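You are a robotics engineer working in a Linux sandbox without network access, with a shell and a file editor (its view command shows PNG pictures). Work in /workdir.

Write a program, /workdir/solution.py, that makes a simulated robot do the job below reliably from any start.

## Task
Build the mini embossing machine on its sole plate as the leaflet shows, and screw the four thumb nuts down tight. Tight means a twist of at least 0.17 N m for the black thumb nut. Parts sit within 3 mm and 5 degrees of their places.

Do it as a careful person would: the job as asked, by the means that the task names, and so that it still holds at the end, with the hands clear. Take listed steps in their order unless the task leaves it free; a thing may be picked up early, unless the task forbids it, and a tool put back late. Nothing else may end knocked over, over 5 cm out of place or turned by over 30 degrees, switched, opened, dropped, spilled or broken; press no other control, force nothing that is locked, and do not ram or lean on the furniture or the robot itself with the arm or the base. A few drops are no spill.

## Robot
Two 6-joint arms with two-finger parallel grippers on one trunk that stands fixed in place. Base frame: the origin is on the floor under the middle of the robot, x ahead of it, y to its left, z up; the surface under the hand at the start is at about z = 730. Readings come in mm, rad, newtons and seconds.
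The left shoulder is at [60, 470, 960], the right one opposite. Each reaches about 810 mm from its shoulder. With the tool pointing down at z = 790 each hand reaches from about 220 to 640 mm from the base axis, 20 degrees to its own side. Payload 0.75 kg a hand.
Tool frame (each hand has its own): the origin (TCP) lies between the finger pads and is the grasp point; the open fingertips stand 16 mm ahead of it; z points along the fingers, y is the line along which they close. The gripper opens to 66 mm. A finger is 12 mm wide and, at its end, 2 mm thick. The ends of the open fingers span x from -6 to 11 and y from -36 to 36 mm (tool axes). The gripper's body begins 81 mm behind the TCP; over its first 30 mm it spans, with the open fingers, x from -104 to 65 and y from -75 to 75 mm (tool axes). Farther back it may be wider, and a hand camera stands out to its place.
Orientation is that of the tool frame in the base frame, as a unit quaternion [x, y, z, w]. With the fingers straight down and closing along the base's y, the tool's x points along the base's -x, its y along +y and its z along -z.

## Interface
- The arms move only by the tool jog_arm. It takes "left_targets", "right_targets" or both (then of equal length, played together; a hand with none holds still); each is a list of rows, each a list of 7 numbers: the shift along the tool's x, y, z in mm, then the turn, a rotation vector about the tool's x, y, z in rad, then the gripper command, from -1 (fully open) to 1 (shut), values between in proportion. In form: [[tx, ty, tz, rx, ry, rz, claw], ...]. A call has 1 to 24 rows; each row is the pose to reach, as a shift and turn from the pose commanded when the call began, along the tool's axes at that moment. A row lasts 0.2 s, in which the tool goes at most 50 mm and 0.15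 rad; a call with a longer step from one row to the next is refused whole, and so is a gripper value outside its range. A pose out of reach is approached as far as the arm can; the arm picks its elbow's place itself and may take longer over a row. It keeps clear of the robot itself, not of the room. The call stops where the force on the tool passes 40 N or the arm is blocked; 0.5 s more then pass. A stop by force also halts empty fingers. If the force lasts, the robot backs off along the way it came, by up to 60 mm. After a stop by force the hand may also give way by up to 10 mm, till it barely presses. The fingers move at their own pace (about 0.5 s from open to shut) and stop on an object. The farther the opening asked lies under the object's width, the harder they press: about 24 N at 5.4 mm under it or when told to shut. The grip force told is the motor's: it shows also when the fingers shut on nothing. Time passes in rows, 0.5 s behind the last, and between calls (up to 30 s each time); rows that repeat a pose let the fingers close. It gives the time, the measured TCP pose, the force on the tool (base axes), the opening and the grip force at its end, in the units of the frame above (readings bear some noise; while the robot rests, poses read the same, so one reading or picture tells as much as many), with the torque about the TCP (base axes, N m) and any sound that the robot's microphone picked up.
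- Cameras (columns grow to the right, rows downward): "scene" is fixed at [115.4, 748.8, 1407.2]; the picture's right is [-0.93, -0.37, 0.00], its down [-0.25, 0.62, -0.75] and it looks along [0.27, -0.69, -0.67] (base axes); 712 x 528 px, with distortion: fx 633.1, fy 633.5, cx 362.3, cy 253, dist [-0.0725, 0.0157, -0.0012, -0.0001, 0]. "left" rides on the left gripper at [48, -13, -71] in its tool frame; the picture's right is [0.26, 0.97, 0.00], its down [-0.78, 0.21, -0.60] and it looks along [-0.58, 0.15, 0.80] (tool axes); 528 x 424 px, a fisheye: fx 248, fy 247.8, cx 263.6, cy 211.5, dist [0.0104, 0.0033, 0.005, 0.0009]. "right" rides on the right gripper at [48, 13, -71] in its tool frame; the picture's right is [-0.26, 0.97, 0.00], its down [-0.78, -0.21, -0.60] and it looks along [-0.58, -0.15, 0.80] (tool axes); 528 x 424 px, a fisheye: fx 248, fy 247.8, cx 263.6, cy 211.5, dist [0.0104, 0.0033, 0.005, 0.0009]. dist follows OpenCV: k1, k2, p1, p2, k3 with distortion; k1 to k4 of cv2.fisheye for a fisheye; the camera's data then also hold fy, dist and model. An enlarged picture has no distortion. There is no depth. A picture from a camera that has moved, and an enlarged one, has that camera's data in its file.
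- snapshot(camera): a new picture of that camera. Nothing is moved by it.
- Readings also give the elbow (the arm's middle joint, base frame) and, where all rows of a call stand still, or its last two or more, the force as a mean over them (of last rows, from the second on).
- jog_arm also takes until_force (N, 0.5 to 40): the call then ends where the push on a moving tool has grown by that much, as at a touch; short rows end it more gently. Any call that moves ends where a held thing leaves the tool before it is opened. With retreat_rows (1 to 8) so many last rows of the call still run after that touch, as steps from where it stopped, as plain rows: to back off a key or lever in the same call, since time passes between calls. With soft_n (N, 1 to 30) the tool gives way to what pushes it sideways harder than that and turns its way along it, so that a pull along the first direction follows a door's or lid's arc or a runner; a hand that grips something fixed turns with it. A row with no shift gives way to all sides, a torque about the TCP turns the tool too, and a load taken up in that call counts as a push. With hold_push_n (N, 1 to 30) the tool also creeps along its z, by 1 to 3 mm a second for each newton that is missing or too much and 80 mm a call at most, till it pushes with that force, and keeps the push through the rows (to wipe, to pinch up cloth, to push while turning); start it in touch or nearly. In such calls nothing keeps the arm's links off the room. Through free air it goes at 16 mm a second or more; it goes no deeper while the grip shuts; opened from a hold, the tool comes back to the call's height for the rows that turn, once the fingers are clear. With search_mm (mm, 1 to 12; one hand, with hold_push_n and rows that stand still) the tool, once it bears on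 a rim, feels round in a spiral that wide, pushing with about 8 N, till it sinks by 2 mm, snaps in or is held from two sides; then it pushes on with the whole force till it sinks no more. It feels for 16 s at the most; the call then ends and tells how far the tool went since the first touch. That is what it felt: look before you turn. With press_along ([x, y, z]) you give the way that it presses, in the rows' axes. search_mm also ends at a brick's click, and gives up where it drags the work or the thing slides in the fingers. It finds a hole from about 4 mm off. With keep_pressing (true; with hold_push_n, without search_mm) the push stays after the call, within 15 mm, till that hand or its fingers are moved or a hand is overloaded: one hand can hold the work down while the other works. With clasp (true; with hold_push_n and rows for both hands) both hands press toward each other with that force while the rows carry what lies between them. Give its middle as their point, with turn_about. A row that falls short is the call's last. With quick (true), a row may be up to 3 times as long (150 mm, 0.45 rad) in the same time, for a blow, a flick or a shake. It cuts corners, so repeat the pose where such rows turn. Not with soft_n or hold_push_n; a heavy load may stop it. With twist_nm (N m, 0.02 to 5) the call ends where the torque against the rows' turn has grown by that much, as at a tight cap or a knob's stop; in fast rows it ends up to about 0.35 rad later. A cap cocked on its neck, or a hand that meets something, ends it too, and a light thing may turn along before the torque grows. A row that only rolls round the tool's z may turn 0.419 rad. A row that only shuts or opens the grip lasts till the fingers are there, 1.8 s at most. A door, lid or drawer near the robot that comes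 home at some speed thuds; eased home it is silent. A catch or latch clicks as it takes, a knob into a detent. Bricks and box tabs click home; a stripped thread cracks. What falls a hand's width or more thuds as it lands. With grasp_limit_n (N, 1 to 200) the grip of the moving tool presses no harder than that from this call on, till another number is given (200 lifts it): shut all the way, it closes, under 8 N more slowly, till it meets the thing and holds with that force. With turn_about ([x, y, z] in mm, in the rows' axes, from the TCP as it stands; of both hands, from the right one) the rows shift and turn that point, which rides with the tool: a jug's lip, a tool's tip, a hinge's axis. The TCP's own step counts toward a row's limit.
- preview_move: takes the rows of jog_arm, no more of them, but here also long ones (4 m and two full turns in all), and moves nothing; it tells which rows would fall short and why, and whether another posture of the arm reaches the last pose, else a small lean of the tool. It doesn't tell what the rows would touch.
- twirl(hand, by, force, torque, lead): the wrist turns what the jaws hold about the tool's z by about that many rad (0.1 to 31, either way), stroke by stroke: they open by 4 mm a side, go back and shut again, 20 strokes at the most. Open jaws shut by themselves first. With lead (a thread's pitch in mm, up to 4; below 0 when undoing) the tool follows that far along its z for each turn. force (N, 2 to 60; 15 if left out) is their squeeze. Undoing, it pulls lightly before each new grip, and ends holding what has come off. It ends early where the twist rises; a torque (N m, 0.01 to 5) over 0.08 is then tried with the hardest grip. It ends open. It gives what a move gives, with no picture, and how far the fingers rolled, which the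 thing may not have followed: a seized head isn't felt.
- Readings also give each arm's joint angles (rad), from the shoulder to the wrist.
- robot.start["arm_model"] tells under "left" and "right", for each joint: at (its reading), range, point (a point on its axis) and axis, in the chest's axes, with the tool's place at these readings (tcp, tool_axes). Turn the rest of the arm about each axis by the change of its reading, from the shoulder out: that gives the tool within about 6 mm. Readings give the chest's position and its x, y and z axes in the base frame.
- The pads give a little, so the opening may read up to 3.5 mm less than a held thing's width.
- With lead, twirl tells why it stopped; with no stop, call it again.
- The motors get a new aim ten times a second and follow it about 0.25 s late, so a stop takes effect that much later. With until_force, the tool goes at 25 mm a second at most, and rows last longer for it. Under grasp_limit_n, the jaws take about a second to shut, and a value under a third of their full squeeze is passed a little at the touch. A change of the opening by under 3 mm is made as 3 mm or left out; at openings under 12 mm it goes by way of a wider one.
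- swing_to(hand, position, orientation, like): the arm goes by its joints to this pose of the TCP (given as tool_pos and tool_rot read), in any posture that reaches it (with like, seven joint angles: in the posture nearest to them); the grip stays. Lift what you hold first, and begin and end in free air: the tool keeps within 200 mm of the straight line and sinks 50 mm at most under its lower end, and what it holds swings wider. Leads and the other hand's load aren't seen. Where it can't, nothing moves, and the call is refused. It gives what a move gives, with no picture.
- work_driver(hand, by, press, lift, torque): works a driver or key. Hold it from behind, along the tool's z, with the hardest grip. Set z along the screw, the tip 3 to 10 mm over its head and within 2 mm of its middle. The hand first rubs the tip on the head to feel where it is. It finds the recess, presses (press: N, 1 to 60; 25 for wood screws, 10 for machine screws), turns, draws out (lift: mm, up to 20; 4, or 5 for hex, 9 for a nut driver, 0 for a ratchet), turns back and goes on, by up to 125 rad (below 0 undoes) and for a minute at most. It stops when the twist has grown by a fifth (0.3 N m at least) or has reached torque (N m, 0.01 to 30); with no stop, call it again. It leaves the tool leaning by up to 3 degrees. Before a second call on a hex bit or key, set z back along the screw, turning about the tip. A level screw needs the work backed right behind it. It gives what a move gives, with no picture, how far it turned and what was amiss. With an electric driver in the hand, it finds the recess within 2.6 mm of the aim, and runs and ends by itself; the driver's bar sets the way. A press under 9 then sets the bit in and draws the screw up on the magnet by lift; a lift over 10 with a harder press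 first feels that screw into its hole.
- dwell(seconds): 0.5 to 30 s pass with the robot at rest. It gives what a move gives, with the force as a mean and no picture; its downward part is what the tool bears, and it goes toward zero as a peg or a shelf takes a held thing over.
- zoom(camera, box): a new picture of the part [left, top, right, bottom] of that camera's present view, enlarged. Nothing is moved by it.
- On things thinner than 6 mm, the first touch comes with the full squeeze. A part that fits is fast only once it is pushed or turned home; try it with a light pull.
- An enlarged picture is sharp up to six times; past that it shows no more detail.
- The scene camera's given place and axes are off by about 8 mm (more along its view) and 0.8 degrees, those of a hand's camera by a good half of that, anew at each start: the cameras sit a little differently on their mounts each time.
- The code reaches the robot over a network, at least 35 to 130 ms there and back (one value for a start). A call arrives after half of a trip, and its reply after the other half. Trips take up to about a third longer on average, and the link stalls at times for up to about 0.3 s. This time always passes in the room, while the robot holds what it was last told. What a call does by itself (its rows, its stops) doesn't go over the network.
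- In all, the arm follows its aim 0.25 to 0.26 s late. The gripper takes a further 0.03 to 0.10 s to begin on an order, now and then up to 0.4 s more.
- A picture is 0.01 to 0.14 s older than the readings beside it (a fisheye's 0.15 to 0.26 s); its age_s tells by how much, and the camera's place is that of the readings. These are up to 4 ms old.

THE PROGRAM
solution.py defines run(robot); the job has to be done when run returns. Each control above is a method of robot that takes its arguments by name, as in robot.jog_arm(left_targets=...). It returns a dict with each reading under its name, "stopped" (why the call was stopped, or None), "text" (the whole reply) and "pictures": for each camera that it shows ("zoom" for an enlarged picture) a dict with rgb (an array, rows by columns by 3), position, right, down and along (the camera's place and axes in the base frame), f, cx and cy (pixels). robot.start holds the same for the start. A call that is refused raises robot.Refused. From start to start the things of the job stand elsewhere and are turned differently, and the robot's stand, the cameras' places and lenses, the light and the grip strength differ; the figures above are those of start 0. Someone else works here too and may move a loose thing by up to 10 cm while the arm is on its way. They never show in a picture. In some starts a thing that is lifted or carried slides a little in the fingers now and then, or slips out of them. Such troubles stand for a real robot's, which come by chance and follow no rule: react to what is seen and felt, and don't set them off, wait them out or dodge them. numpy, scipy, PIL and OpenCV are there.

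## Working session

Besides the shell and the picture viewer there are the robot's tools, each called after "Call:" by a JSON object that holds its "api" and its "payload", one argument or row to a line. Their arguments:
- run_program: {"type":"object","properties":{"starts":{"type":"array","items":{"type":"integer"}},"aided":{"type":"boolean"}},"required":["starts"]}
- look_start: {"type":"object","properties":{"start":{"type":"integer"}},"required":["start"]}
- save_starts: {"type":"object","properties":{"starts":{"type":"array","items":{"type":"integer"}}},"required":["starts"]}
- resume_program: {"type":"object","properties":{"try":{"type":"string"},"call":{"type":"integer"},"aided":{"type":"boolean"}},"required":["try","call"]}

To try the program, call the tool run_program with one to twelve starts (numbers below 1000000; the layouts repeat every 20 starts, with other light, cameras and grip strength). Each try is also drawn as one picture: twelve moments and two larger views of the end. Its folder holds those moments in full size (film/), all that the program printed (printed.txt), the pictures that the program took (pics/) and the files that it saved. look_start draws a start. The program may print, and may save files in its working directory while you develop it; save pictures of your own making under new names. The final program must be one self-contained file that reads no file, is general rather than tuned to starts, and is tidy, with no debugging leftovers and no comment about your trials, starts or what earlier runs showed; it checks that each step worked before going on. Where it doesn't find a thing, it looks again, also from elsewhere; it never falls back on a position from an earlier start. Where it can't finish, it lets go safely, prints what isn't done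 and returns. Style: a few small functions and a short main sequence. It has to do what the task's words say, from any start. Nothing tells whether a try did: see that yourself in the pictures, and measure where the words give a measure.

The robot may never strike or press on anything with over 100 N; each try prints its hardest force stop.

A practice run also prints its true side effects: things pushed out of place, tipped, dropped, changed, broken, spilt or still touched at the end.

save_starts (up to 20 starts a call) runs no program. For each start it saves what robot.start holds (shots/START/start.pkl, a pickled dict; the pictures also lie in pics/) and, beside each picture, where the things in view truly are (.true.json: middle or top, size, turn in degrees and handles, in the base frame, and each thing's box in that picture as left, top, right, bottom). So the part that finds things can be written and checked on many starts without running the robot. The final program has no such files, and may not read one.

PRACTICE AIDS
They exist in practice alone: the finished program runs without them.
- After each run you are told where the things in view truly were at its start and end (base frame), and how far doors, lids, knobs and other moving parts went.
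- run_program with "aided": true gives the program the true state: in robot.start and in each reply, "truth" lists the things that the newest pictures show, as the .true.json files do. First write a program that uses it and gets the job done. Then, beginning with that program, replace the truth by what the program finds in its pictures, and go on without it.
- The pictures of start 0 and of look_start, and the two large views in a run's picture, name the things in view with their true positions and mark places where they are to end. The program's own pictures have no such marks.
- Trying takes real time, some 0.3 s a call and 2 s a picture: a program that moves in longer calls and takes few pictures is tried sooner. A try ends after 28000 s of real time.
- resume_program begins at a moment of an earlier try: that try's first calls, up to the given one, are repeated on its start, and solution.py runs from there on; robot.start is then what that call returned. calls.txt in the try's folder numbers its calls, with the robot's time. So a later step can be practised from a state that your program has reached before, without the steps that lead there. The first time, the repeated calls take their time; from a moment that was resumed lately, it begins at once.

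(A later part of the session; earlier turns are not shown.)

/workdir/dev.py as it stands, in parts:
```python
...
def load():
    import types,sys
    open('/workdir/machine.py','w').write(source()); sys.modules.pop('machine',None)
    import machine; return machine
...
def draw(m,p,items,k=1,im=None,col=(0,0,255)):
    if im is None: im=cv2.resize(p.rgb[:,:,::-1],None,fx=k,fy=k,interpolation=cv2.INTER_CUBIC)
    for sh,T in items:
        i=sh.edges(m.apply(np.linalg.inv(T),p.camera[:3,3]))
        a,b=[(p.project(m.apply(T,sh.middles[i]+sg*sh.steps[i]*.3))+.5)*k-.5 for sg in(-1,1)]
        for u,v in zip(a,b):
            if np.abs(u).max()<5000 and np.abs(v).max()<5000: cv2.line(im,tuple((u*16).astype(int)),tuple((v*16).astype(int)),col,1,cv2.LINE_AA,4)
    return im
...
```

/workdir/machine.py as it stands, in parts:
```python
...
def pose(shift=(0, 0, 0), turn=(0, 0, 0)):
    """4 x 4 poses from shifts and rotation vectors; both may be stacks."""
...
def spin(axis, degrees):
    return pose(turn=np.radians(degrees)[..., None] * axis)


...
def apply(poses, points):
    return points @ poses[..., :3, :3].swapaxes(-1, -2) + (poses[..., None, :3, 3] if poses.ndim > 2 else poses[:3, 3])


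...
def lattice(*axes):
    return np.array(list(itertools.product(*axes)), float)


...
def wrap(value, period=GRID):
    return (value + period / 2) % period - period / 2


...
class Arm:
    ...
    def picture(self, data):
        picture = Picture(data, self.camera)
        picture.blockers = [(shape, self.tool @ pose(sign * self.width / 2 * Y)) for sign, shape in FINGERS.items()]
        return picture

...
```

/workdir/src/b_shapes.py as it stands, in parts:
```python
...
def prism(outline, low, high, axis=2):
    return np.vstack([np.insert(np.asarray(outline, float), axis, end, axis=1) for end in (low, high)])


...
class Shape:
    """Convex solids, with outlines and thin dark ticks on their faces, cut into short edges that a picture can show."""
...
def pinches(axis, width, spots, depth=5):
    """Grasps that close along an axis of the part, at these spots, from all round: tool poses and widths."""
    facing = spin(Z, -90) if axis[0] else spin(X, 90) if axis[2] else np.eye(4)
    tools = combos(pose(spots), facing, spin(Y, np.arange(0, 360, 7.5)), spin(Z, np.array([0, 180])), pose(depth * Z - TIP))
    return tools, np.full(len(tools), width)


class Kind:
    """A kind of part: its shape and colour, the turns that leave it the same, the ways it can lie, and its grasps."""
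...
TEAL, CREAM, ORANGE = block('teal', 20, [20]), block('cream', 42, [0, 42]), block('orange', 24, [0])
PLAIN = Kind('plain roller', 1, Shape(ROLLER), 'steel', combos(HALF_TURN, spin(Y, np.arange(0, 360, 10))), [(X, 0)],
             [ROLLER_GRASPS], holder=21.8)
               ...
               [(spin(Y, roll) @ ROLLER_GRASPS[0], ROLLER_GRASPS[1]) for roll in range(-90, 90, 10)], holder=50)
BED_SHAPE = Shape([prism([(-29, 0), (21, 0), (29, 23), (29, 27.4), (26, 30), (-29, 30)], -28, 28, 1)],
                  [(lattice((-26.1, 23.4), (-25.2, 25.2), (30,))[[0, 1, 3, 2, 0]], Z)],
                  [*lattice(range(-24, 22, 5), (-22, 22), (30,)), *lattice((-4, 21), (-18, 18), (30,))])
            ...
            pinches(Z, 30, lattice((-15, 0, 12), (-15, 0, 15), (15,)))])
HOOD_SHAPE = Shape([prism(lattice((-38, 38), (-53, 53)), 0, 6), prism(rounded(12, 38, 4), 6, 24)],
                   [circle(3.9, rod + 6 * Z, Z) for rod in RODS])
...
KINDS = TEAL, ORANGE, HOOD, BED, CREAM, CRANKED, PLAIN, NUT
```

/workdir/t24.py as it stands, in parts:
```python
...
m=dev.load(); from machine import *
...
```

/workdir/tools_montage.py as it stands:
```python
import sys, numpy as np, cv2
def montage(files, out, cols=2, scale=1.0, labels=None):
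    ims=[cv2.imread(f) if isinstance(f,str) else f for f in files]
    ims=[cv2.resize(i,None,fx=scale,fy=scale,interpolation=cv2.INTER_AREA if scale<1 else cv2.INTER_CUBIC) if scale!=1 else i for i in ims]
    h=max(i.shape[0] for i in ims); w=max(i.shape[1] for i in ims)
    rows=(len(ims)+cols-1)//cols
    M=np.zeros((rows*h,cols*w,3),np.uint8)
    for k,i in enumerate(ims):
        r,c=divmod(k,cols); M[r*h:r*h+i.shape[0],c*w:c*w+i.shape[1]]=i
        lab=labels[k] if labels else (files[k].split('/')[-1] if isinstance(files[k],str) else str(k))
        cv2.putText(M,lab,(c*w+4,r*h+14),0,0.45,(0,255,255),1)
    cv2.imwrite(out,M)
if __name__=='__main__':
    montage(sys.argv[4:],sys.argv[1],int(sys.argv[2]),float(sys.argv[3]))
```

```bash
cd /workdir && cat src/e_finding.py src/f_fitting.py dev.py
```

```text
# ---------------------------------------------------------------- finding things

def edge_maps(rgb, slack):
    """For eight directions, how clearly an edge runs that way near each pixel. Thin bright lines don't count."""
    image = blur(cv2.morphologyEx(blur(np.sqrt(rgb + np.float32(8)), .5), cv2.MORPH_OPEN, np.ones((3, 3))), .6)
    gx, gy = slope(image, 1, 0), slope(image, 0, 1)
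    xx, yy, xy = (gx * gx).sum(2), (gy * gy).sum(2), (gx * gy).sum(2)
    rise, direction, maps = np.hypot(xx - yy, 2 * xy), np.arctan2(2 * xy, xx - yy), []
    for angle in np.arange(8) * np.pi / 8:
        across = np.array([round(np.cos(angle)), -round(np.sin(angle))])
        crest = (rise >= np.roll(rise, across, (0, 1))) & (rise >= np.roll(rise, -across, (0, 1)))
        clear = crest * rise / (rise + .12) * np.clip(-2.5 * np.cos(direction - 2 * angle) - 1.3, 0, 1)
        maps.append(blur(cv2.dilate(clear.astype(np.float32), np.ones((slack, slack))), .6))
    return np.array(maps)


def find_plate(picture):
    """The grid crossing on which the sole plate stands, if the picture shows it."""
    maps, eye = edge_maps(picture.rgb, 5), picture.camera[:3, 3]
    crossings = np.round(eye / GRID) * GRID * [1, 1, 0] + GRID * lattice(range(-10, 11), range(-10, 11), (0,))
    index = PLATE.edges(300 * Z)
    index = index[PLATE.middles[index, 2] < 11]
    pixels, ends = (picture.project(crossings[:, None] + PLATE.middles[index] + k * PLATE.steps[index]) for k in (0, 1))
    bins = np.round(np.arctan2(*(ends - pixels).T[::-1]).T * 8 / np.pi).astype(int) % 8
    seen = ((pixels >= 0) & (pixels < np.array(maps.shape[:0:-1]) - 1)).all(-1)
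    u, v = (pixels.round().astype(int) * seen[..., None]).transpose(2, 0, 1)
    scores = (maps[bins, v, u] * seen).mean(1)
    second, best = np.sort(scores)[-2:]
    return crossings[scores.argmax()] if best > .45 and best > 1.25 * second else None


def calibrate(arm):
    """Finds the sole plate, makes it the origin, and learns the arm's errors from a round of views."""
    sign = np.sign(arm.shoulder[1])
    for spot in ((0, 30), (50, -50), (-50, 110), (60, 60), (-60, -50), (0, 180), (0, -130)):
        if arm.view([spot[0], sign * spot[1], 0], 250):
            picture = arm.snapshot()
            plate = find_plate(picture) if fit_grid(picture, rough=True) else None
            if plate is not None:
                break
    else:
        raise Trouble(f'the {arm.side} camera does not find the sole plate')
    arm.expected[:3] -= plate
    arm.errors = arm.expected.copy()
    arm.fixes = [(arm.joints, pose(-plate) @ picture.camera)]
    for spot in ((-110, 60), (0, 140), (-80, 250), (40, 260), (-110, 150), (-40, 60), (-20, 200), (-100, 220), (0, 100)):
        arm.calibrate(afresh=True)
        if len(arm.fixes) == 7:
            return
        if arm.view([spot[0], sign * spot[1], 0], 250, unlike=[joints for joints, _ in arm.fixes]):
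            picture = arm.snapshot()
            if fit_grid(picture, rough=True):
                arm.fixes.append((arm.joints, picture.camera))
    raise Trouble(f'the {arm.side} camera does not see the grid')


Match = collections.namedtuple('Match', 'evidence share place')
LYING = np.diag([5, 5, .3, .002, .002, .15])
FREE = np.diag([5, 5, 8, .15, .15, .15])


def find_edges(picture, shape, place, reach):
    """For the shape's visible edge pieces: where they are, their normals and lengths in the picture,
    and how far off and how clear the best edge within reach (pixels) is."""
    index = shape.edges(apply(inv(place), picture.camera[:3, 3]))
    points = apply(place, shape.middles[index])
    pixels = picture.project(points)
    along = picture.project(points + shape.steps[index] @ place[:3, :3].T) - pixels
    good = picture.shows(points) & (norm(along, axis=1) > .5)
    if good.sum() < 8:
        return None
    points, pixels, along = points[good], pixels[good], along[good]
    normals, offsets = unit(along)[:, ::-1] * [1, -1], np.arange(-reach - 2, reach + 3)
    spots = (pixels[:, None, None] + normals[:, None, None] * offsets[:, None, None]
             + along[:, None, None] * np.linspace(-.4, .4, 5)[:, None]).astype(np.float32).reshape(len(points), -1, 2)
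    values = cv2.remap(picture.tones, spots, None, cv2.INTER_LINEAR, borderMode=cv2.BORDER_REPLICATE)
    values = values.reshape(len(points), -1, 5, 3).mean(2)
    rise = np.where(shape.thin[index[good], None], 3 * (values[:, 2:] + values[:, :-2] - 2 * values[:, 1:-1]).sum(2).clip(0),
                    norm(values[:, 2:] - values[:, :-2], axis=2))
    before, here, after = rise[:, :-2], rise[:, 1:-1], rise[:, 2:]
    peak = (here > before) & (here >= after)
    offsets = offsets[2:-2] + peak * .5 * (before - after) / np.minimum(before - 2 * here + after, -1e-6)
    clear = peak * np.tanh((here / .45) ** 2)
    best = np.arange(len(points)), (clear * here ** .25 * np.exp(-(offsets / reach) ** 2)).argmax(1)
    return points, normals, norm(along, axis=1), offsets[best], clear[best]


def fit(picture, shape, start, spread, reaches=(12, 8, 6, 4, 3, 3)):
    """Moves a shape from its start pose till its edges lie on the picture's. The spread (6 x n) holds the likely
    shifts and turns about the shape's middle, in world axes. Gives the pose and the share of edges borne out."""
    middle, moved, place = apply(start, shape.middle), np.zeros(spread.shape[1]), start
    for reach in reaches:
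        found = find_edges(picture, shape, place, reach)
        if found is None:
            return Match(-1e3, 0, start)
        points, normals, lengths, offsets, clear = found
        pixels = picture.project(points)
        slopes = np.stack([((picture.project(points + .1 * axis) - pixels) * normals).sum(1) * 10 for axis in (X, Y, Z)], 1)
        jacobian, step = np.c_[slopes, np.cross(points - apply(place, shape.middle), slopes)] @ spread, 0 * moved
        for _ in range(6):
            errors = offsets - jacobian @ step
            weight = clear * lengths.clip(max=12) / 12 / (1 + (errors / reach * 2.5) ** 2) ** 2 * (3 / reach) ** 2
            step += np.linalg.solve(jacobian.T * weight @ jacobian + np.eye(len(step)), jacobian.T * weight @ errors - moved - step)
        moved += step
        place = pose(middle + spread[:3] @ moved, spread[3:] @ moved) @ pose(-middle) @ start
    lengths = lengths * norm(middle - picture.camera[:3, 3]) / picture.focal[0]
    borne = (clear * np.exp(-(errors / 2) ** 2)) @ lengths
    return Match(borne - .4 * lengths.sum(), borne / lengths.sum(), place)


def colour_maps(rgb, grey):
    """How well colours suit each paint, from 0 to 1, given the colour of the mat."""
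    r, g, b = np.moveaxis(np.log((rgb + 4.) / (grey + 4.)), -1, 0)
    warmth, light = r - b, (r + g + b) / 3
    rules = {'teal': -warmth - .25, 'orange': np.minimum(warmth - .5, 2 * (r - g - .27)),
             'cream': np.minimum(.33 - abs(warmth - .08), light + .6), 'steel': .35 - abs(warmth),
             'black': np.minimum(.45 - abs(warmth), -.25 - light)}
    return {name: np.clip(.5 + 5 * rule, 0, 1) for name, rule in rules.items()}


class Plan:
    """A picture redrawn as if from straight above."""

    def __init__(self, picture, middle, half, step):
        self.eye, self.step, self.corner = picture.camera[:3, 3], step, middle[:2] - half
        size = int(2 * half / step)
        self.spots = np.dstack([np.indices((size, size)).T * step + self.corner, np.zeros((size, size))])
        pixels = picture.project(self.spots).astype(np.float32)
        self.rgb = cv2.remap(blur(picture.rgb, max(.5, step * picture.focal[0] / self.eye[2] / 2.5)), pixels, None, cv2.INTER_LINEAR)
        seen = picture.shows(self.spots[1::3, 1::3].reshape(-1, 3)).astype(np.float32)
        self.seen = cv2.resize(seen.reshape(int(len(seen) ** .5), -1), (size, size)) > .9
        self.edges = np.where(self.seen, edge_maps(self.rgb, 3), np.float32(.25))
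        self.colours = colour_maps(blur(self.rgb.astype(np.float32), 1), picture.grey)

    def guesses(self, kind, count):
        """The poses at which the outline of a kind of part, seen from above, fits best."""
        found, size = [], len(self.rgb)
        for rest in kind.found_in:
            index = kind.shape.edges(apply(inv(rest), 1e4 * Z))
            points, steps = apply(rest, kind.shape.middles[index]), kind.shape.steps[index] @ rest[:3, :3].T
            height = np.median(points[:, 2])
            keep = (abs(points[:, 2] - height) < 8) & (norm(steps[:, :2], axis=1) > .7) & ~kind.shape.drawn[index]
            points, steps = points[keep], steps[keep]
            scale = self.eye[2] / (self.eye[2] - height + 5) / self.step
            reach = int(norm(points[:, :2], axis=1).max() * scale) + 2
            edges = [np.pad(edges, reach, constant_values=.25) for edges in self.edges]
            paint = np.pad(np.where(self.seen, self.colours[kind.colour], .5).astype(np.float32), reach, constant_values=.5)
            best, yaws = np.zeros((size, size), np.float32), np.zeros((size, size))
            for yaw in np.arange(0, 180, 6 if reach * self.step > 25 else 20):
                turned, run = apply(spin(Z, yaw), points)[:, :2] * scale, apply(spin(Z, yaw), steps)
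                bins = np.round(np.arctan2(run[:, 1], run[:, 0]) * 8 / np.pi).astype(int) % 8
                score = sum(edges[k][v:v + size, u:u + size] for k, (u, v) in zip(bins, turned.round().astype(int) + reach))
                inner = (turned[::4] * .6).round().astype(int) + reach
                score *= sum(paint[v:v + size, u:u + size] for u, v in inner) / len(inner) / len(bins)
                yaws[score > best], best = yaw, np.maximum(best, score)
            peaks = np.argwhere((best == cv2.dilate(best, np.ones((9, 9)))) & (best > .3) & self.seen)
            for v, u in sorted(peaks, key=lambda peak: -best[tuple(peak)])[:count]:
                spots = [self.eye + (self.spots[v, u] - self.eye) * (1 - (height + level) / self.eye[2]) - height * Z
                         for level in (0, TABLE)]
                spot = spots[int(ground(spots[0]) < 0)]
                found.append((best[v, u], pose(spot, np.radians(yaws[v, u]) * Z) @ rest))
        return sorted(found, key=lambda guess: -guess[0])


def paint(picture, kind, place):
    """How well the colour at a pose suits a kind of part, from 0 to 1."""
    points = apply(place, (kind.shape.skin[::3] + kind.shape.middle * .25) / 1.25)
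    pixels = picture.project(points)[picture.shows(points)].round().astype(int)
    colours = picture.rgb[pixels[:, 1], pixels[:, 0]]
    return colour_maps(colours, picture.grey)[kind.colour].mean() if len(colours) > len(points) / 3 else 0


def identify(picture, kind, spot, known=()):
    """The best match for a kind of part near a spot: lying flat in one of its ways, or else at a slant."""
    shape, plan = kind.shape, Plan(picture, picture.on_level(picture.project(spot), 0), 75, 1.3)
    starts = [place for _, place in plan.guesses(kind, 2) if norm((apply(place, shape.middle) - spot)[:2]) < 30][:6]
    turned = [pose(place[:3, 3] * [2, 2, 0]) @ HALF_TURN[1] @ place for place in starts]
    starts = [*known, *starts, *(pose(apply(a, shape.middle) - apply(b, shape.middle)) @ b for a, b in zip(starts, turned))]
    flat = sorted((fit(picture, shape, start, LYING) for start in starts), key=lambda match: -match.evidence)
    if not flat or flat[0].share < .2:
        return Match(-1e3, 0, None)
    slanted = []
    for match, tilt in itertools.product(flat[:3], np.radians(np.vstack([[0, 0], apply(spin(Z, 45), np.c_[ring(20, 4), [0] * 4])[:, :2]]))):
        top = apply(match.place, shape.middle) * [1, 1, 0] + apply(match.place, shape.corners)[:, 2].max() * Z
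        slanted.append(fit(picture, shape, pose(top, [*tilt, 0]) @ pose(-top) @ match.place, FREE, (16, 12, 8, 6, 4, 3, 3)))
    slanted = max(slanted, key=lambda match: match.evidence)
    best = slanted if slanted.evidence > flat[0].evidence + .06 * len(shape.middles) ** .5 * 10 else flat[0]
    return best._replace(share=best.share * min(1, 1.5 * paint(picture, kind, best.place)))
import numpy as np,pickle
np.set_printoptions(precision=2,suppress=True,linewidth=200)
import glob
def source(): return ''.join(open(f).read() for f in sorted(glob.glob('/workdir/src/*.py')))
def load():
    import types,sys
    open('/workdir/machine.py','w').write(source()); sys.modules.pop('machine',None)
    import machine; return machine
class Fake:
    def __init__(s,n): s.start=pickle.load(open(f'/workdir/shots/{n}/start.pkl','rb'))


import json,cv2,os,time,signal,traceback
class Proxy:
    """counts calls, so that logged pictures can be matched with pics/NNN_*.png"""
    def __init__(s,robot): s.r=robot; s.start=robot.start; s.Refused=robot.Refused; s.n=0; s.t=0; s.last=robot.start
    def __getattr__(s,name):
        def f(**kw):
            s.n+=1; out=getattr(s.r,name)(**kw); s.t=out.get('time_s',s.t); s.last=out; return out
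        return f
PICS=[]; TAG=['']
def hook(m,robot,seconds):
    def stop(*a): raise SystemExit('watchdog')
    signal.signal(signal.SIGALRM,stop); signal.alarm(seconds)
    P=Proxy(robot)
    for name in ('snapshot','zoom'):
        def wrap(f,name=name):
            def g(arm,*a,**k):
                p=f(arm,*a,**k); p.n=P.n; p.file=f'{P.n:03d}_{"zoom" if name=="zoom" else arm.side}'
                PICS.append(dict(file=p.file,side=arm.side,tag=TAG[0],camera=p.camera,opening=arm.width,tool=arm.tool,joints=arm.joints,ref=__import__('weakref').ref(p))); return p
            return g
        setattr(m.Arm,name,wrap(getattr(m.Arm,name)))
    look=m.Arm.look
    def look2(arm):
        p=look(arm); PICS[-1].update(camera=p.camera,tool=arm.tool); return p
    m.Arm.look=look2
    return P
def save(**extra): pickle.dump(dict(pics=[{k:v for k,v in p.items() if k!='ref'} for p in PICS],**extra),open('log.pkl','wb'))
def log(run):
    L=pickle.load(open(f'/workdir/runs/{run}/log.pkl','rb'))
    files=sorted([f[:-5] for f in glob.glob(f'/workdir/runs/{run}/pics/*.json') if '/000_' not in f and '.true' not in f],key=lambda f:int(f.split('/')[-1].split('_')[0]))
    assert len(files)>=len(L['pics']),(len(files),len(L['pics']))
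    for e,f in zip(L['pics'],files[len(files)-len(L['pics']):]): e['path']=f; e['run']=run
    return L
def picture(m,e):
    f=e['path']; d=json.load(open(f+'.json')); d['rgb']=cv2.imread(f+'.png')[:,:,::-1].copy()
    p=m.Picture(d,e['camera']); p.entry=e; p.blockers=[(sh,e['tool']@m.pose(sg*e['opening']/2*m.Y)) for sg,sh in m.FINGERS.items()]; return p
def checkpoint(robot,name,state):
    import copyreg
    class P(pickle.Pickler):
        def persistent_id(s,o): return 'robot' if isinstance(o,Proxy) else None
    with open(f'state_{robot.n}.pkl','wb') as f: P(f).dump(state)
    print(f'[checkpoint {name}: call {robot.n}, t={robot.t:.0f}]')
def restore(robot,run,call):
    class U(pickle.Unpickler):
        def persistent_load(s,i): return robot
    robot.n=call
    return U(open(f'/workdir/runs/{run}/state_{call}.pkl','rb')).load()
def things(n):
    from explib import true_plate
    out=[]
    for f in glob.glob(f'/workdir/shots/{n%20}/pics/*.true.json'):
        for t in json.load(open(f))['things']:
            if not any(o['name']==t['name'] and o['centre']==t['centre'] for o in out): out.append(t)
    for t in out: t['at']=np.array(t['centre'])-true_plate(n)
    return out
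def draw(m,p,items,k=1,im=None,col=(0,0,255)):
    if im is None: im=cv2.resize(p.rgb[:,:,::-1],None,fx=k,fy=k,interpolation=cv2.INTER_CUBIC)
    for sh,T in items:
        i=sh.edges(m.apply(np.linalg.inv(T),p.camera[:3,3]))
        a,b=[(p.project(m.apply(T,sh.middles[i]+sg*sh.steps[i]*.3))+.5)*k-.5 for sg in(-1,1)]
        for u,v in zip(a,b):
            if np.abs(u).max()<5000 and np.abs(v).max()<5000: cv2.line(im,tuple((u*16).astype(int)),tuple((v*16).astype(int)),col,1,cv2.LINE_AA,4)
    return im
if __name__=='__main__': load()
```

```bash
cd /workdir; cat t24.py t26.py t27.py t28.py; cat exphelp.py explib.py; cat solution.py
```

```text
import dev,sys,numpy as np,cv2,glob,time,collections
m=dev.load(); from machine import *
NAME={'teal bearing block':TEAL,'cream bearing block':CREAM,'orange bearing block':ORANGE,'plain steel roller':PLAIN,'roller with crank':CRANKED,'cream feed bed':BED,'teal machine hood':HOOD,'black thumb nut':NUT}
RUNS=[r.split('/')[-1] for r in sorted(glob.glob('/workdir/runs/01[01]_*'))]
if __name__=='__main__':
  T=collections.defaultdict(list); F=collections.defaultdict(list)
  for run in RUNS[int(sys.argv[1])::int(sys.argv[2])]:
    L=dev.log(run); n=int(run.split('start')[1]); tr=[t for t in dev.things(n) if t['name'] in NAME]; best=[0]*len(tr); t0=time.time(); npic=0
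    for e in L['pics']:
        if e['tag']!='survey': continue
        p=dev.picture(m,e); mid=p.on_level(p.centre-[0,55],0); pl=Plan(p,mid,190,1.6); npic+=1
        for k in KINDS:
            seen=[]
            for s,P in pl.guesses(k,5):
                c=apply(P,k.shape.middle)
                if any(norm(c-o)<25 for o in seen): continue
                seen.append(c)
                hit=[i for i,t in enumerate(tr) if NAME[t['name']] is k and norm((t['at']-c)[:2])<25]
                if hit: best[hit[0]]=max(best[hit[0]],s)
                else: F[k.name].append(s)
    for t,b in zip(tr,best):
        T[NAME[t['name']].name].append(b)
        if b<.45: print(run,t['name'],t['at'],t['tilt'],round(float(b),2))
    print(run,(time.time()-t0)/npic)
  for k in T: print(k,np.percentile(T[k],[0,10,50]),'false >.4,.5,.6',[(np.array(F[k])>x).sum().item() for x in (.3,.4,.5,.6)])
from t24 import *
from tools_montage import montage
import pickle
R=[];t0=time.time();rng=np.random.default_rng(0)
for run in RUNS[int(sys.argv[1])::int(sys.argv[2])]:
    for e in dev.log(run)['pics']:
        t=e.get('truth')
        if not t or t['name'] not in NAME: continue
        k=NAME[t['name']]; p=dev.picture(m,e); 
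        r=identify(p,k,t['at']+rng.uniform(-6,6,3))
        if r.place is None: R.append((run,k.name,0,-99,99,0,t['tilt'],0,e,None,0)); continue
        c=apply(r.place,k.shape.middle); vis=p.shows(apply(r.place,k.shape.middles)).mean()
        R.append((run,k.name,r.share,r.evidence,norm(c-t['at']),np.degrees(np.arccos(r.place[2,2])),t['tilt'],vis,e,r.place,c-t['at']))
print('time each',(time.time()-t0)/len(R)); pickle.dump(R,open(f'tmp/R{sys.argv[1]}.pkl','wb'))
from t24 import *
from tools_montage import montage
import pickle
R=sum([pickle.load(open(f'tmp/R{i}.pkl','rb')) for i in (0,1)],[]); K={k.name:k for k in KINDS}; ims=[];lab=[]
for n,k in K.items():
    r=[x for x in R if x[1]==n and x[7]>.75]
    def ok(x): return x[4]<4 and (abs(x[5]-x[6])<6 or k is PLAIN or (k is CREAM and abs(180-x[5]-x[6])<6))
    g=[x for x in r if ok(x)]; b=[x for x in r if not ok(x)]
    print(n,len([x for x in R if x[1]==n]),len(r),'good',len(g),'share',np.percentile([x[2] for x in g],[0,10,50]),'evid',np.percentile([x[3] for x in g],[0,10,50]),'err',np.percentile([x[4] for x in g],[50,90]),'bias',np.mean([x[10] for x in g],0))
    for x in b:
        print('   ',x[0],[round(float(v),2) for v in x[2:8]]); p=dev.picture(m,x[8]); ims.append(dev.draw(m,p,[(k.shape,x[9])])); lab.append(f'{x[0][4:]} {x[2]:.2f} tilt {x[5]:.0f}/{x[6]}')
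if ims: montage(ims[:20],'tmp/m.png',5,.6,lab)
from t24 import *
from tools_montage import montage
import pickle
R=sum([pickle.load(open(f'tmp/R{i}.pkl','rb')) for i in (0,1)],[]); ims=[]
def truepose(k,t):
    yaw=t['yaw']+(0 if k is BED else 90); T=pose(t['at'])@spin(Z,yaw)@spin(X,t['tilt'] if k is NUT else 0)@pose(-k.shape.middle)
    if t['tilt'] in(0,180) and k in (BED,NUT): T[2,3]=ground(t['at'])+(21 if t['tilt'] else 0)
    return T
if __name__=='__main__':
  for k,sel,pick,half in ((NUT,0,(3,10,30),75),(NUT,180,(0,2),75),(BED,0,(0,3,7,9,12),170),(PLAIN,9,(0,1),215)):
    r=[x for x in R if x[1]==k.name and x[7]>.99 and x[6]==sel]
    for i in pick:
        e=r[i][8]; p=dev.picture(m,e); T=fit(p,k.shape,truepose(k,e['truth']),np.diag([1,1,.1,.001,.001,.02])).place
        c=p.project(apply(T,k.shape.middle)); s=380/2/half; im=dev.draw(m,p,[(k.shape,T)],k=s)
        ims.append(cv2.getRectSubPix(im,(380,380),tuple(map(float,c*s))))
  montage(ims,'tmp/m.png',4,1)
import dev,machine as m,numpy as np,time,cv2
from machine import *
FREE=np.diag([3,3,3,.08,.08,.08]); FLAT=np.diag([5,5,.5,.003,.003,.1])
def show(p,items,name): cv2.imwrite(name+'.png',dev.draw(m,p,items))
def rep(a,tag,goal=None):
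    snd=[l for l in a.robot.last['text'].split('\n') if 'sound' in l or 'heard' in l]
    print(f'{tag}: t={a.robot.t:.0f}',a.tool[:3,3].round(1),'F',a.force.round(0),'M',a.moment,'w',a.width,a.stopped or '',*snd, '' if goal is None else f'err {(a.tool[:3,3]-goal[:3,3]).round(1)} {np.degrees(vector(a.tool@inv(goal))[3:]).round(1)}')
def grasp(point,yaw,lean): return pose(point)@spin(Z,yaw)@spin(Y,180+lean)@pose(-TIP)
import numpy as np, pickle, time
from scipy.spatial.transform import Rotation as Rot
np.set_printoptions(precision=2,suppress=True,linewidth=200)
def pose(R=np.eye(3),p=(0,0,0)):
    T=np.eye(4);T[:3,:3]=R;T[:3,3]=p;return T
def rot(v): return Rot.from_rotvec(v).as_matrix()
def rv(R): return Rot.from_matrix(R[:3,:3]).as_rotvec()
inv=np.linalg.inv
DOWN=np.diag([-1.,1,-1])
def down(p,yaw=0,pitch=0,roll=0): return pose(rot([0,0,np.radians(yaw)])@DOWN@rot([0,np.radians(pitch),0])@rot([np.radians(roll),0,0]),p)
LOG=[]
class Arm:
    def __init__(s,robot,side):
        s.robot,s.side=robot,side; s.take(robot.start); s.cmd=s.read.copy(); s.grip=-1
    def take(s,r):
        s.r=r; s.read=pose(Rot.from_quat(r[s.side+'_tool_rot']).as_matrix(),r[s.side+'_tool_pos']); s.q=np.array(r[s.side+'_joint angles']); s.f=np.array(r[s.side+'_wrist_force']); s.width=r[s.side+'_width']; return r
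    def rows(s,rows,**kw):
        r=s.take(s.robot.jog_arm(**{s.side+'_targets':[list(map(float,x)) for x in rows]},**kw))
        s.cmd=s.cmd@pose(rot(rows[-1][3:6]),rows[-1][:3])
        if r['stopped']: print('STOP',r['stopped'])
        return r
    def go(s,T,grip=None,step=35,turn=.12,hold=1,**kw):
        if grip is not None: s.grip=grip
        while True:
            D=inv(s.cmd)@T; t,w=D[:3,3],rv(D)
            n=int(max(1,np.ceil(np.linalg.norm(t)/step),np.ceil(np.linalg.norm(w)/turn)))
            m=min(n,24-hold)
            rows=[[*(t*k/n),*(w*k/n),s.grip] for k in range(1,m+1)]
            r=s.rows(rows+rows[-1:]*hold,**kw)
            if m==n or r['stopped']: return r
    def err(s):
        D=inv(s.cmd)@s.read
        return np.r_[s.read[:3,3]-s.cmd[:3,3],np.degrees(s.cmd[:3,:3]@rv(D))]
    def snap(s,tag='',box=None):
        r=s.robot.snapshot(camera=s.side) if box is None else s.robot.zoom(camera=s.side,box=box)
        p=list(r['pictures'].values())[0]
        LOG.append(dict(tag=tag,side=s.side,pic=p,read=s.read.copy(),cmd=s.cmd.copy(),q=s.q.copy(),width=s.width,box=box,truth=r.get('truth')))
        return p
def dump(): pickle.dump(LOG,open('log.pkl','wb'))
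def look(target,dist,yaw,tilt,side):
    """tool pose whose camera axis meets target at dist; tilt=0: tool straight down"""
    T=down([0,0,0],yaw,tilt); sg=1 if side=='right' else -1
    c=np.array([48,13*sg,-71.]); a=np.array([-.58,-.15*sg,.8])
    T[:3,3]=np.array(target)-T[:3,:3]@(c+a*dist); return T

UP,FORE,HAND,BEND=305.9,300.,200.,0.1974
def ik(side,T):
    """joint angles (6) for tool poses T (...,4,4), wrist distance"""
    sg=1 if side=='right' else -1
    R=T[...,:3,:3]; w=T[...,:3,3]-HAND*R[...,2]-[60,-470*sg,960]
    az=np.arctan2(w[...,1],w[...,0]); r=np.hypot(w[...,0],w[...,1]); d=np.linalg.norm(w,axis=-1)
    bend=np.arccos(np.clip((d*d-UP**2-FORE**2)/(2*UP*FORE),-1,1))
    el=np.arctan2(w[...,2],r)+np.arctan2(FORE*np.sin(bend),UP+FORE*np.cos(bend))
    fe=el-bend
    F=np.stack([np.cos(fe)*np.cos(az),np.cos(fe)*np.sin(az),np.sin(fe)],-1); Y=np.stack([-np.sin(az),np.cos(az),0*az],-1); D=np.cross(Y,F)
    dot=lambda a,b:(a*b).sum(-1)
    z=R[...,2]
    q6=np.arccos(np.clip(dot(z,F),-1,1)); q5=np.arctan2(dot(z,Y),dot(z,D)); q7=np.arctan2(dot(R[...,1],F),-dot(R[...,0],F))
    return np.stack([sg*az,np.pi/2-BEND-el,bend+BEND,sg*q5,q6,sg*q7],-1),d
def q7(q): return [float(x) for x in np.insert(q,2,0)]
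def swing(A,T,like=True):
    q,d=ik(A.side,T)
    r=A.take(A.robot.swing_to(hand=A.side,position=T[:3,3].tolist(),orientation=Rot.from_matrix(T[:3,:3]).as_quat().tolist(),**({'like':q7(q)} if like else {})))
    A.cmd=T.copy(); return r

def fk(side,q):
    q=np.asarray(q,float); sg=1 if side=='right' else -1
    def R(ax,a): return Rot.from_rotvec(np.asarray(a)[...,None]*np.eye(3)[ax]).as_matrix()
    A=R(2,sg*q[...,0])@R(1,q[...,1]+BEND-np.pi/2); B=A@R(1,q[...,2]-BEND)
    # forearm frame: x along the forearm, z up
    C=B@R(0,sg*q[...,3])@R(1,q[...,4])@R(0,sg*q[...,5])@np.array([[0,0,1.],[0,1,0],[-1,0,0]])
    T=np.zeros(q.shape[:-1]+(4,4)); T[...,3,3]=1; T[...,:3,:3]=C
    T[...,:3,3]=np.array([60,-470*sg,960.])+UP*A[...,0]+FORE*B[...,0]+HAND*C[...,2]
    return T

def follow(A,poses,**kw):
    """drive through dense read-frame poses, relative to the present reading"""
    poses=list(poses)
    while poses:
        rows=[np.zeros(6)]; D=inv(A.read)@np.array(poses); V=np.c_[D[:,:3,3],Rot.from_matrix(D[:,:3,:3]).as_rotvec()]
        k=0
        while k<len(V) and len(rows)<24:
            d=V[k:]-rows[-1]; far=(np.linalg.norm(d[:,:3],axis=1)>40)|(np.linalg.norm(d[:,3:],axis=1)>.14)|(np.linalg.norm(V[k:,3:],axis=1)>2.9)
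            n=far.argmax() if far.any() else len(d)
            if n==0:
                if len(rows)>1: break
                rows.append(d[0]*.2); continue
            k+=n; rows.append(V[k-1])
        r=A.rows([[*v,A.grip] for v in rows[1:]+rows[-1:]],**kw)
        poses=poses[k:]
        if r['stopped']: break
    return r
def jmove(A,T):
    q0,q1=ik(A.side,A.read)[0],ik(A.side,T)[0]
    n=int(np.abs(q1-q0).max()/.015)+2
    return follow(A,fk(A.side,np.linspace(q0,q1,n)[1:]))
def settle(A,T,n=3):
    for k in range(n):
        D=inv(A.read)@T
        if np.linalg.norm(D[:3,3])<.7 and np.linalg.norm(rv(D))<.006: break
        m=int(max(np.linalg.norm(D[:3,3])/30,np.linalg.norm(rv(D))/.1))+1
        A.rows([[*(D[:3,3]*min(1,j/m)),*(rv(D)*min(1,j/m)),A.grip] for j in range(1,m+3)])
def watchdog(seconds):
    import signal
    def stop(*a): raise SystemExit('watchdog')
    signal.signal(signal.SIGALRM,stop); signal.alarm(seconds)
PLATES={0:(415,5),8:(415,-95),3:(465,-45),12:(465,-45),4:(515,-95),18:(515,-45),**{k:(465,5) for k in (5,6,11,15,17)}}
def start_no():
    import os; return int(os.getcwd().split('start')[-1])
def true_plate(n=None): return np.array([*PLATES.get((start_no() if n is None else n)%20,(515,5)),747.])
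import sys,os; os.environ['OPENBLAS_NUM_THREADS']='1'; sys.path.insert(0,'/workdir')
from exphelp import *
def run(robot):
    robot=dev.hook(m,robot,900); t0=time.time()
    try:
        a,held,goal=dev.restore(robot,'016_start0',45); a.update(robot.start); a.opening=0; a.load=a.load[:0]
        print([t for t in robot.start.get('truth',[]) if 'nut' in t['name']])
        base=a.tool; axis=pose([-28,-46,0]); out=[]
        def row(d,n=1,**k):
            a.jog([[0,0,0,0,0,d*(i+1)/n] for i in range(n)]+[[0,0,0,0,0,d]]*1,**k)
        for rep_ in range(3):
            r0=a.read; c=0; s=''
            for i in range(24):
                row(.1); c+=.1; s+=f'{a.moment[2]*100:.0f}/{(c-vector(inv(r0)@a.read)[5])*1000:.0f}/{a.width} '
            print(s); a.grip(33); r=robot.snapshot(camera='right'); print([ (t['centre'],t['yaw'],{k:v for k,v in t.items() if k not in('name','centre','size','yaw','tilt','foot_top_z','box')}) for t in r.get('truth',[]) if 'nut' in t['name'] and t['centre'][2]>800])
            row(-2.4,7); a.grip(0)
        r=robot.twirl(hand='right',by=2.,force=40,torque=.3,lead=1.); print([l for l in r['text'].split('\n') if not l.startswith(('left','chest'))])
        r=robot.snapshot(camera='right'); print([t for t in r.get('truth',[]) if 'nut' in t['name'] and t['centre'][2]>800])
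    finally:
        dev.save(); print('real',round(time.time()-t0),'cpu',round(time.process_time()))
```

View /workdir/start0/pics/000_scene.png

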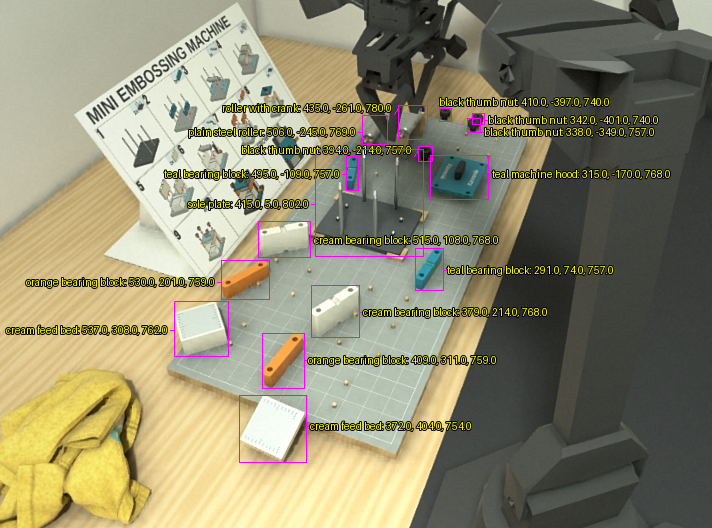

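```bash
cd /workdir && export OPENBLAS_NUM_THREADS=1 && python3 - <<'E'
import re
s=open('src/b_shapes.py').read()
a=s.index('BED_SHAPE = '); b=s.index('HOOD_SHAPE')
s=s[:a]+'''BED_SHAPE = Shape([prism([(-28, 0), (20, 0), (28, 23), (28, 27.2), (25.2, 30), (-28, 30)], -29, 29, 1)],
                  [(lattice((-25.5, 22.5), (-26, 26), (30,))[[0, 1, 3, 2, 0]], Z)],
                  [*lattice(np.arange(-23.1, 21, 4.8), (-24, 24), (30,)), *lattice((-3.9, 20.1), (-20, 20), (30,))])
BED = Kind('feed bed', 2, BED_SHAPE, 'cream', np.eye(4)[None], [(X, 0), (X, 180), (X, 90), (X, -90), (Y, -90)],
           [pinches(Y, 58, lattice((-15, 0, 15), (0,), (9, 16, 23))), pinches(X, 56, lattice((0,), (-14, 0, 14), (25,)), 3),
            pinches(Z, 30, lattice((-15, 0, 12), (-15, 0, 15), (15,)))])
'''+s[b:]
open('src/b_shapes.py','w').write(s)
s=open('src/f_fitting.py').read()
a=s.index("    turned = [pose(place"); b=s.index("    flat = sorted")
s=s[:a]+'''    turns = spin(Z, np.arange(0, 360, 90 if kind is BED else 180))
    starts = [*known, *(pose(middle) @ turn @ pose(-middle) @ start for start in starts
                        for middle in [apply(start, shape.middle)] for turn in turns)]
'''+s[b:]
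open('src/f_fitting.py','w').write(s)
E
cat > t27.py <<'E'
from t24 import *
from tools_montage import montage
import pickle
R=sum([pickle.load(open(f'tmp/R{i}.pkl','rb')) for i in (0,1)],[]); K={k.name:k for k in KINDS}; ims=[];lab=[]
for n,k in K.items():
    r=[x for x in R if x[1]==n and x[7]>.75]
    def ok(x): return x[4]<4 and (abs(x[5]-x[6])<6 or k is PLAIN or (k is CREAM and abs(180-x[5]-x[6])<6)) and (k is not BED or abs(wrap(np.degrees(np.arctan2(x[9][1,0],x[9][0,0]))-x[8]['truth']['yaw']-90,360))<8)
    g=[x for x in r if ok(x)]; b=[x for x in r if not ok(x)]
    print(n,len(r),'good',len(g),'share',np.percentile([x[2] for x in g],[0,10,50]),'err',np.percentile([x[4] for x in g],[50,90]),'bias',np.mean([x[10] for x in g],0),'bad shares',np.array([x[2] for x in b]))
    if len(sys.argv)>1 and sys.argv[1] in n:
      for x in b:
        p=dev.picture(m,x[8]); ims.append(dev.draw(m,p,[(k.shape,x[9])])); lab.append(f'{x[0][4:]} {x[2]:.2f} tilt {x[5]:.0f}/{x[6]} e{x[4]:.0f}')
if ims: montage(ims[:20],'tmp/m.png',5,.6,lab)
E
(python3 t26.py 0 2 & sleep 3; python3 t26.py 1 2; wait); python3 t27.py nut
```

```text
time each 0.24369999527931213
time each 0.24301829000916145
teal bearing block 38 good 38 share [0.7  0.86 0.9 ] err [0.91 1.4 ] bias [ 0.21 -0.18  0.02] bad shares []
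orange bearing block 40 good 34 share [0.79 0.89 0.93] err [0.77 1.39] bias [-0.06  0.29  0.09] bad shares [0.6  0.59 0.07 0.43 0.36 0.28]
hood 25 good 23 share [0.64 0.7  0.9 ] err [1.63 3.44] bias [ 0.84  0.18 -1.63] bad shares [0.42 0.46]
feed bed 42 good 30 share [0.69 0.76 0.88] err [0.86 1.46] bias [0.06 0.14 0.13] bad shares [0.7  0.52 0.63 0.72 0.59 0.6  0.58 0.79 0.64 0.8  0.72 0.64]
cream bearing block 42 good 42 share [0.74 0.81 0.87] err [0.94 1.58] bias [-0.39  0.34  0.13] bad shares []
roller with crank 39 good 35 share [0.63 0.68 0.77] err [1.3  1.89] bias [ 0.73 -0.77  0.78] bad shares [0.33 0.64 0.6  0.56]
plain roller 26 good 21 share [0.69 0.72 0.77] err [0.94 1.27] bias [ 0.42 -0.56 -0.21] bad shares [0.8  0.77 0.76 0.77 0.79]
thumb nut 92 good 73 share [0.73 0.83 0.88] err [1.61 2.77] bias [ 1.37 -0.23  0.45] bad shares [0.49 0.62 0.87 0.91 0.68 0.84 0.9  0.45 0.91 0.91 0.91 0.79 0.91 0.87 0.61 0.94 0.53 0.56 0.49]
```

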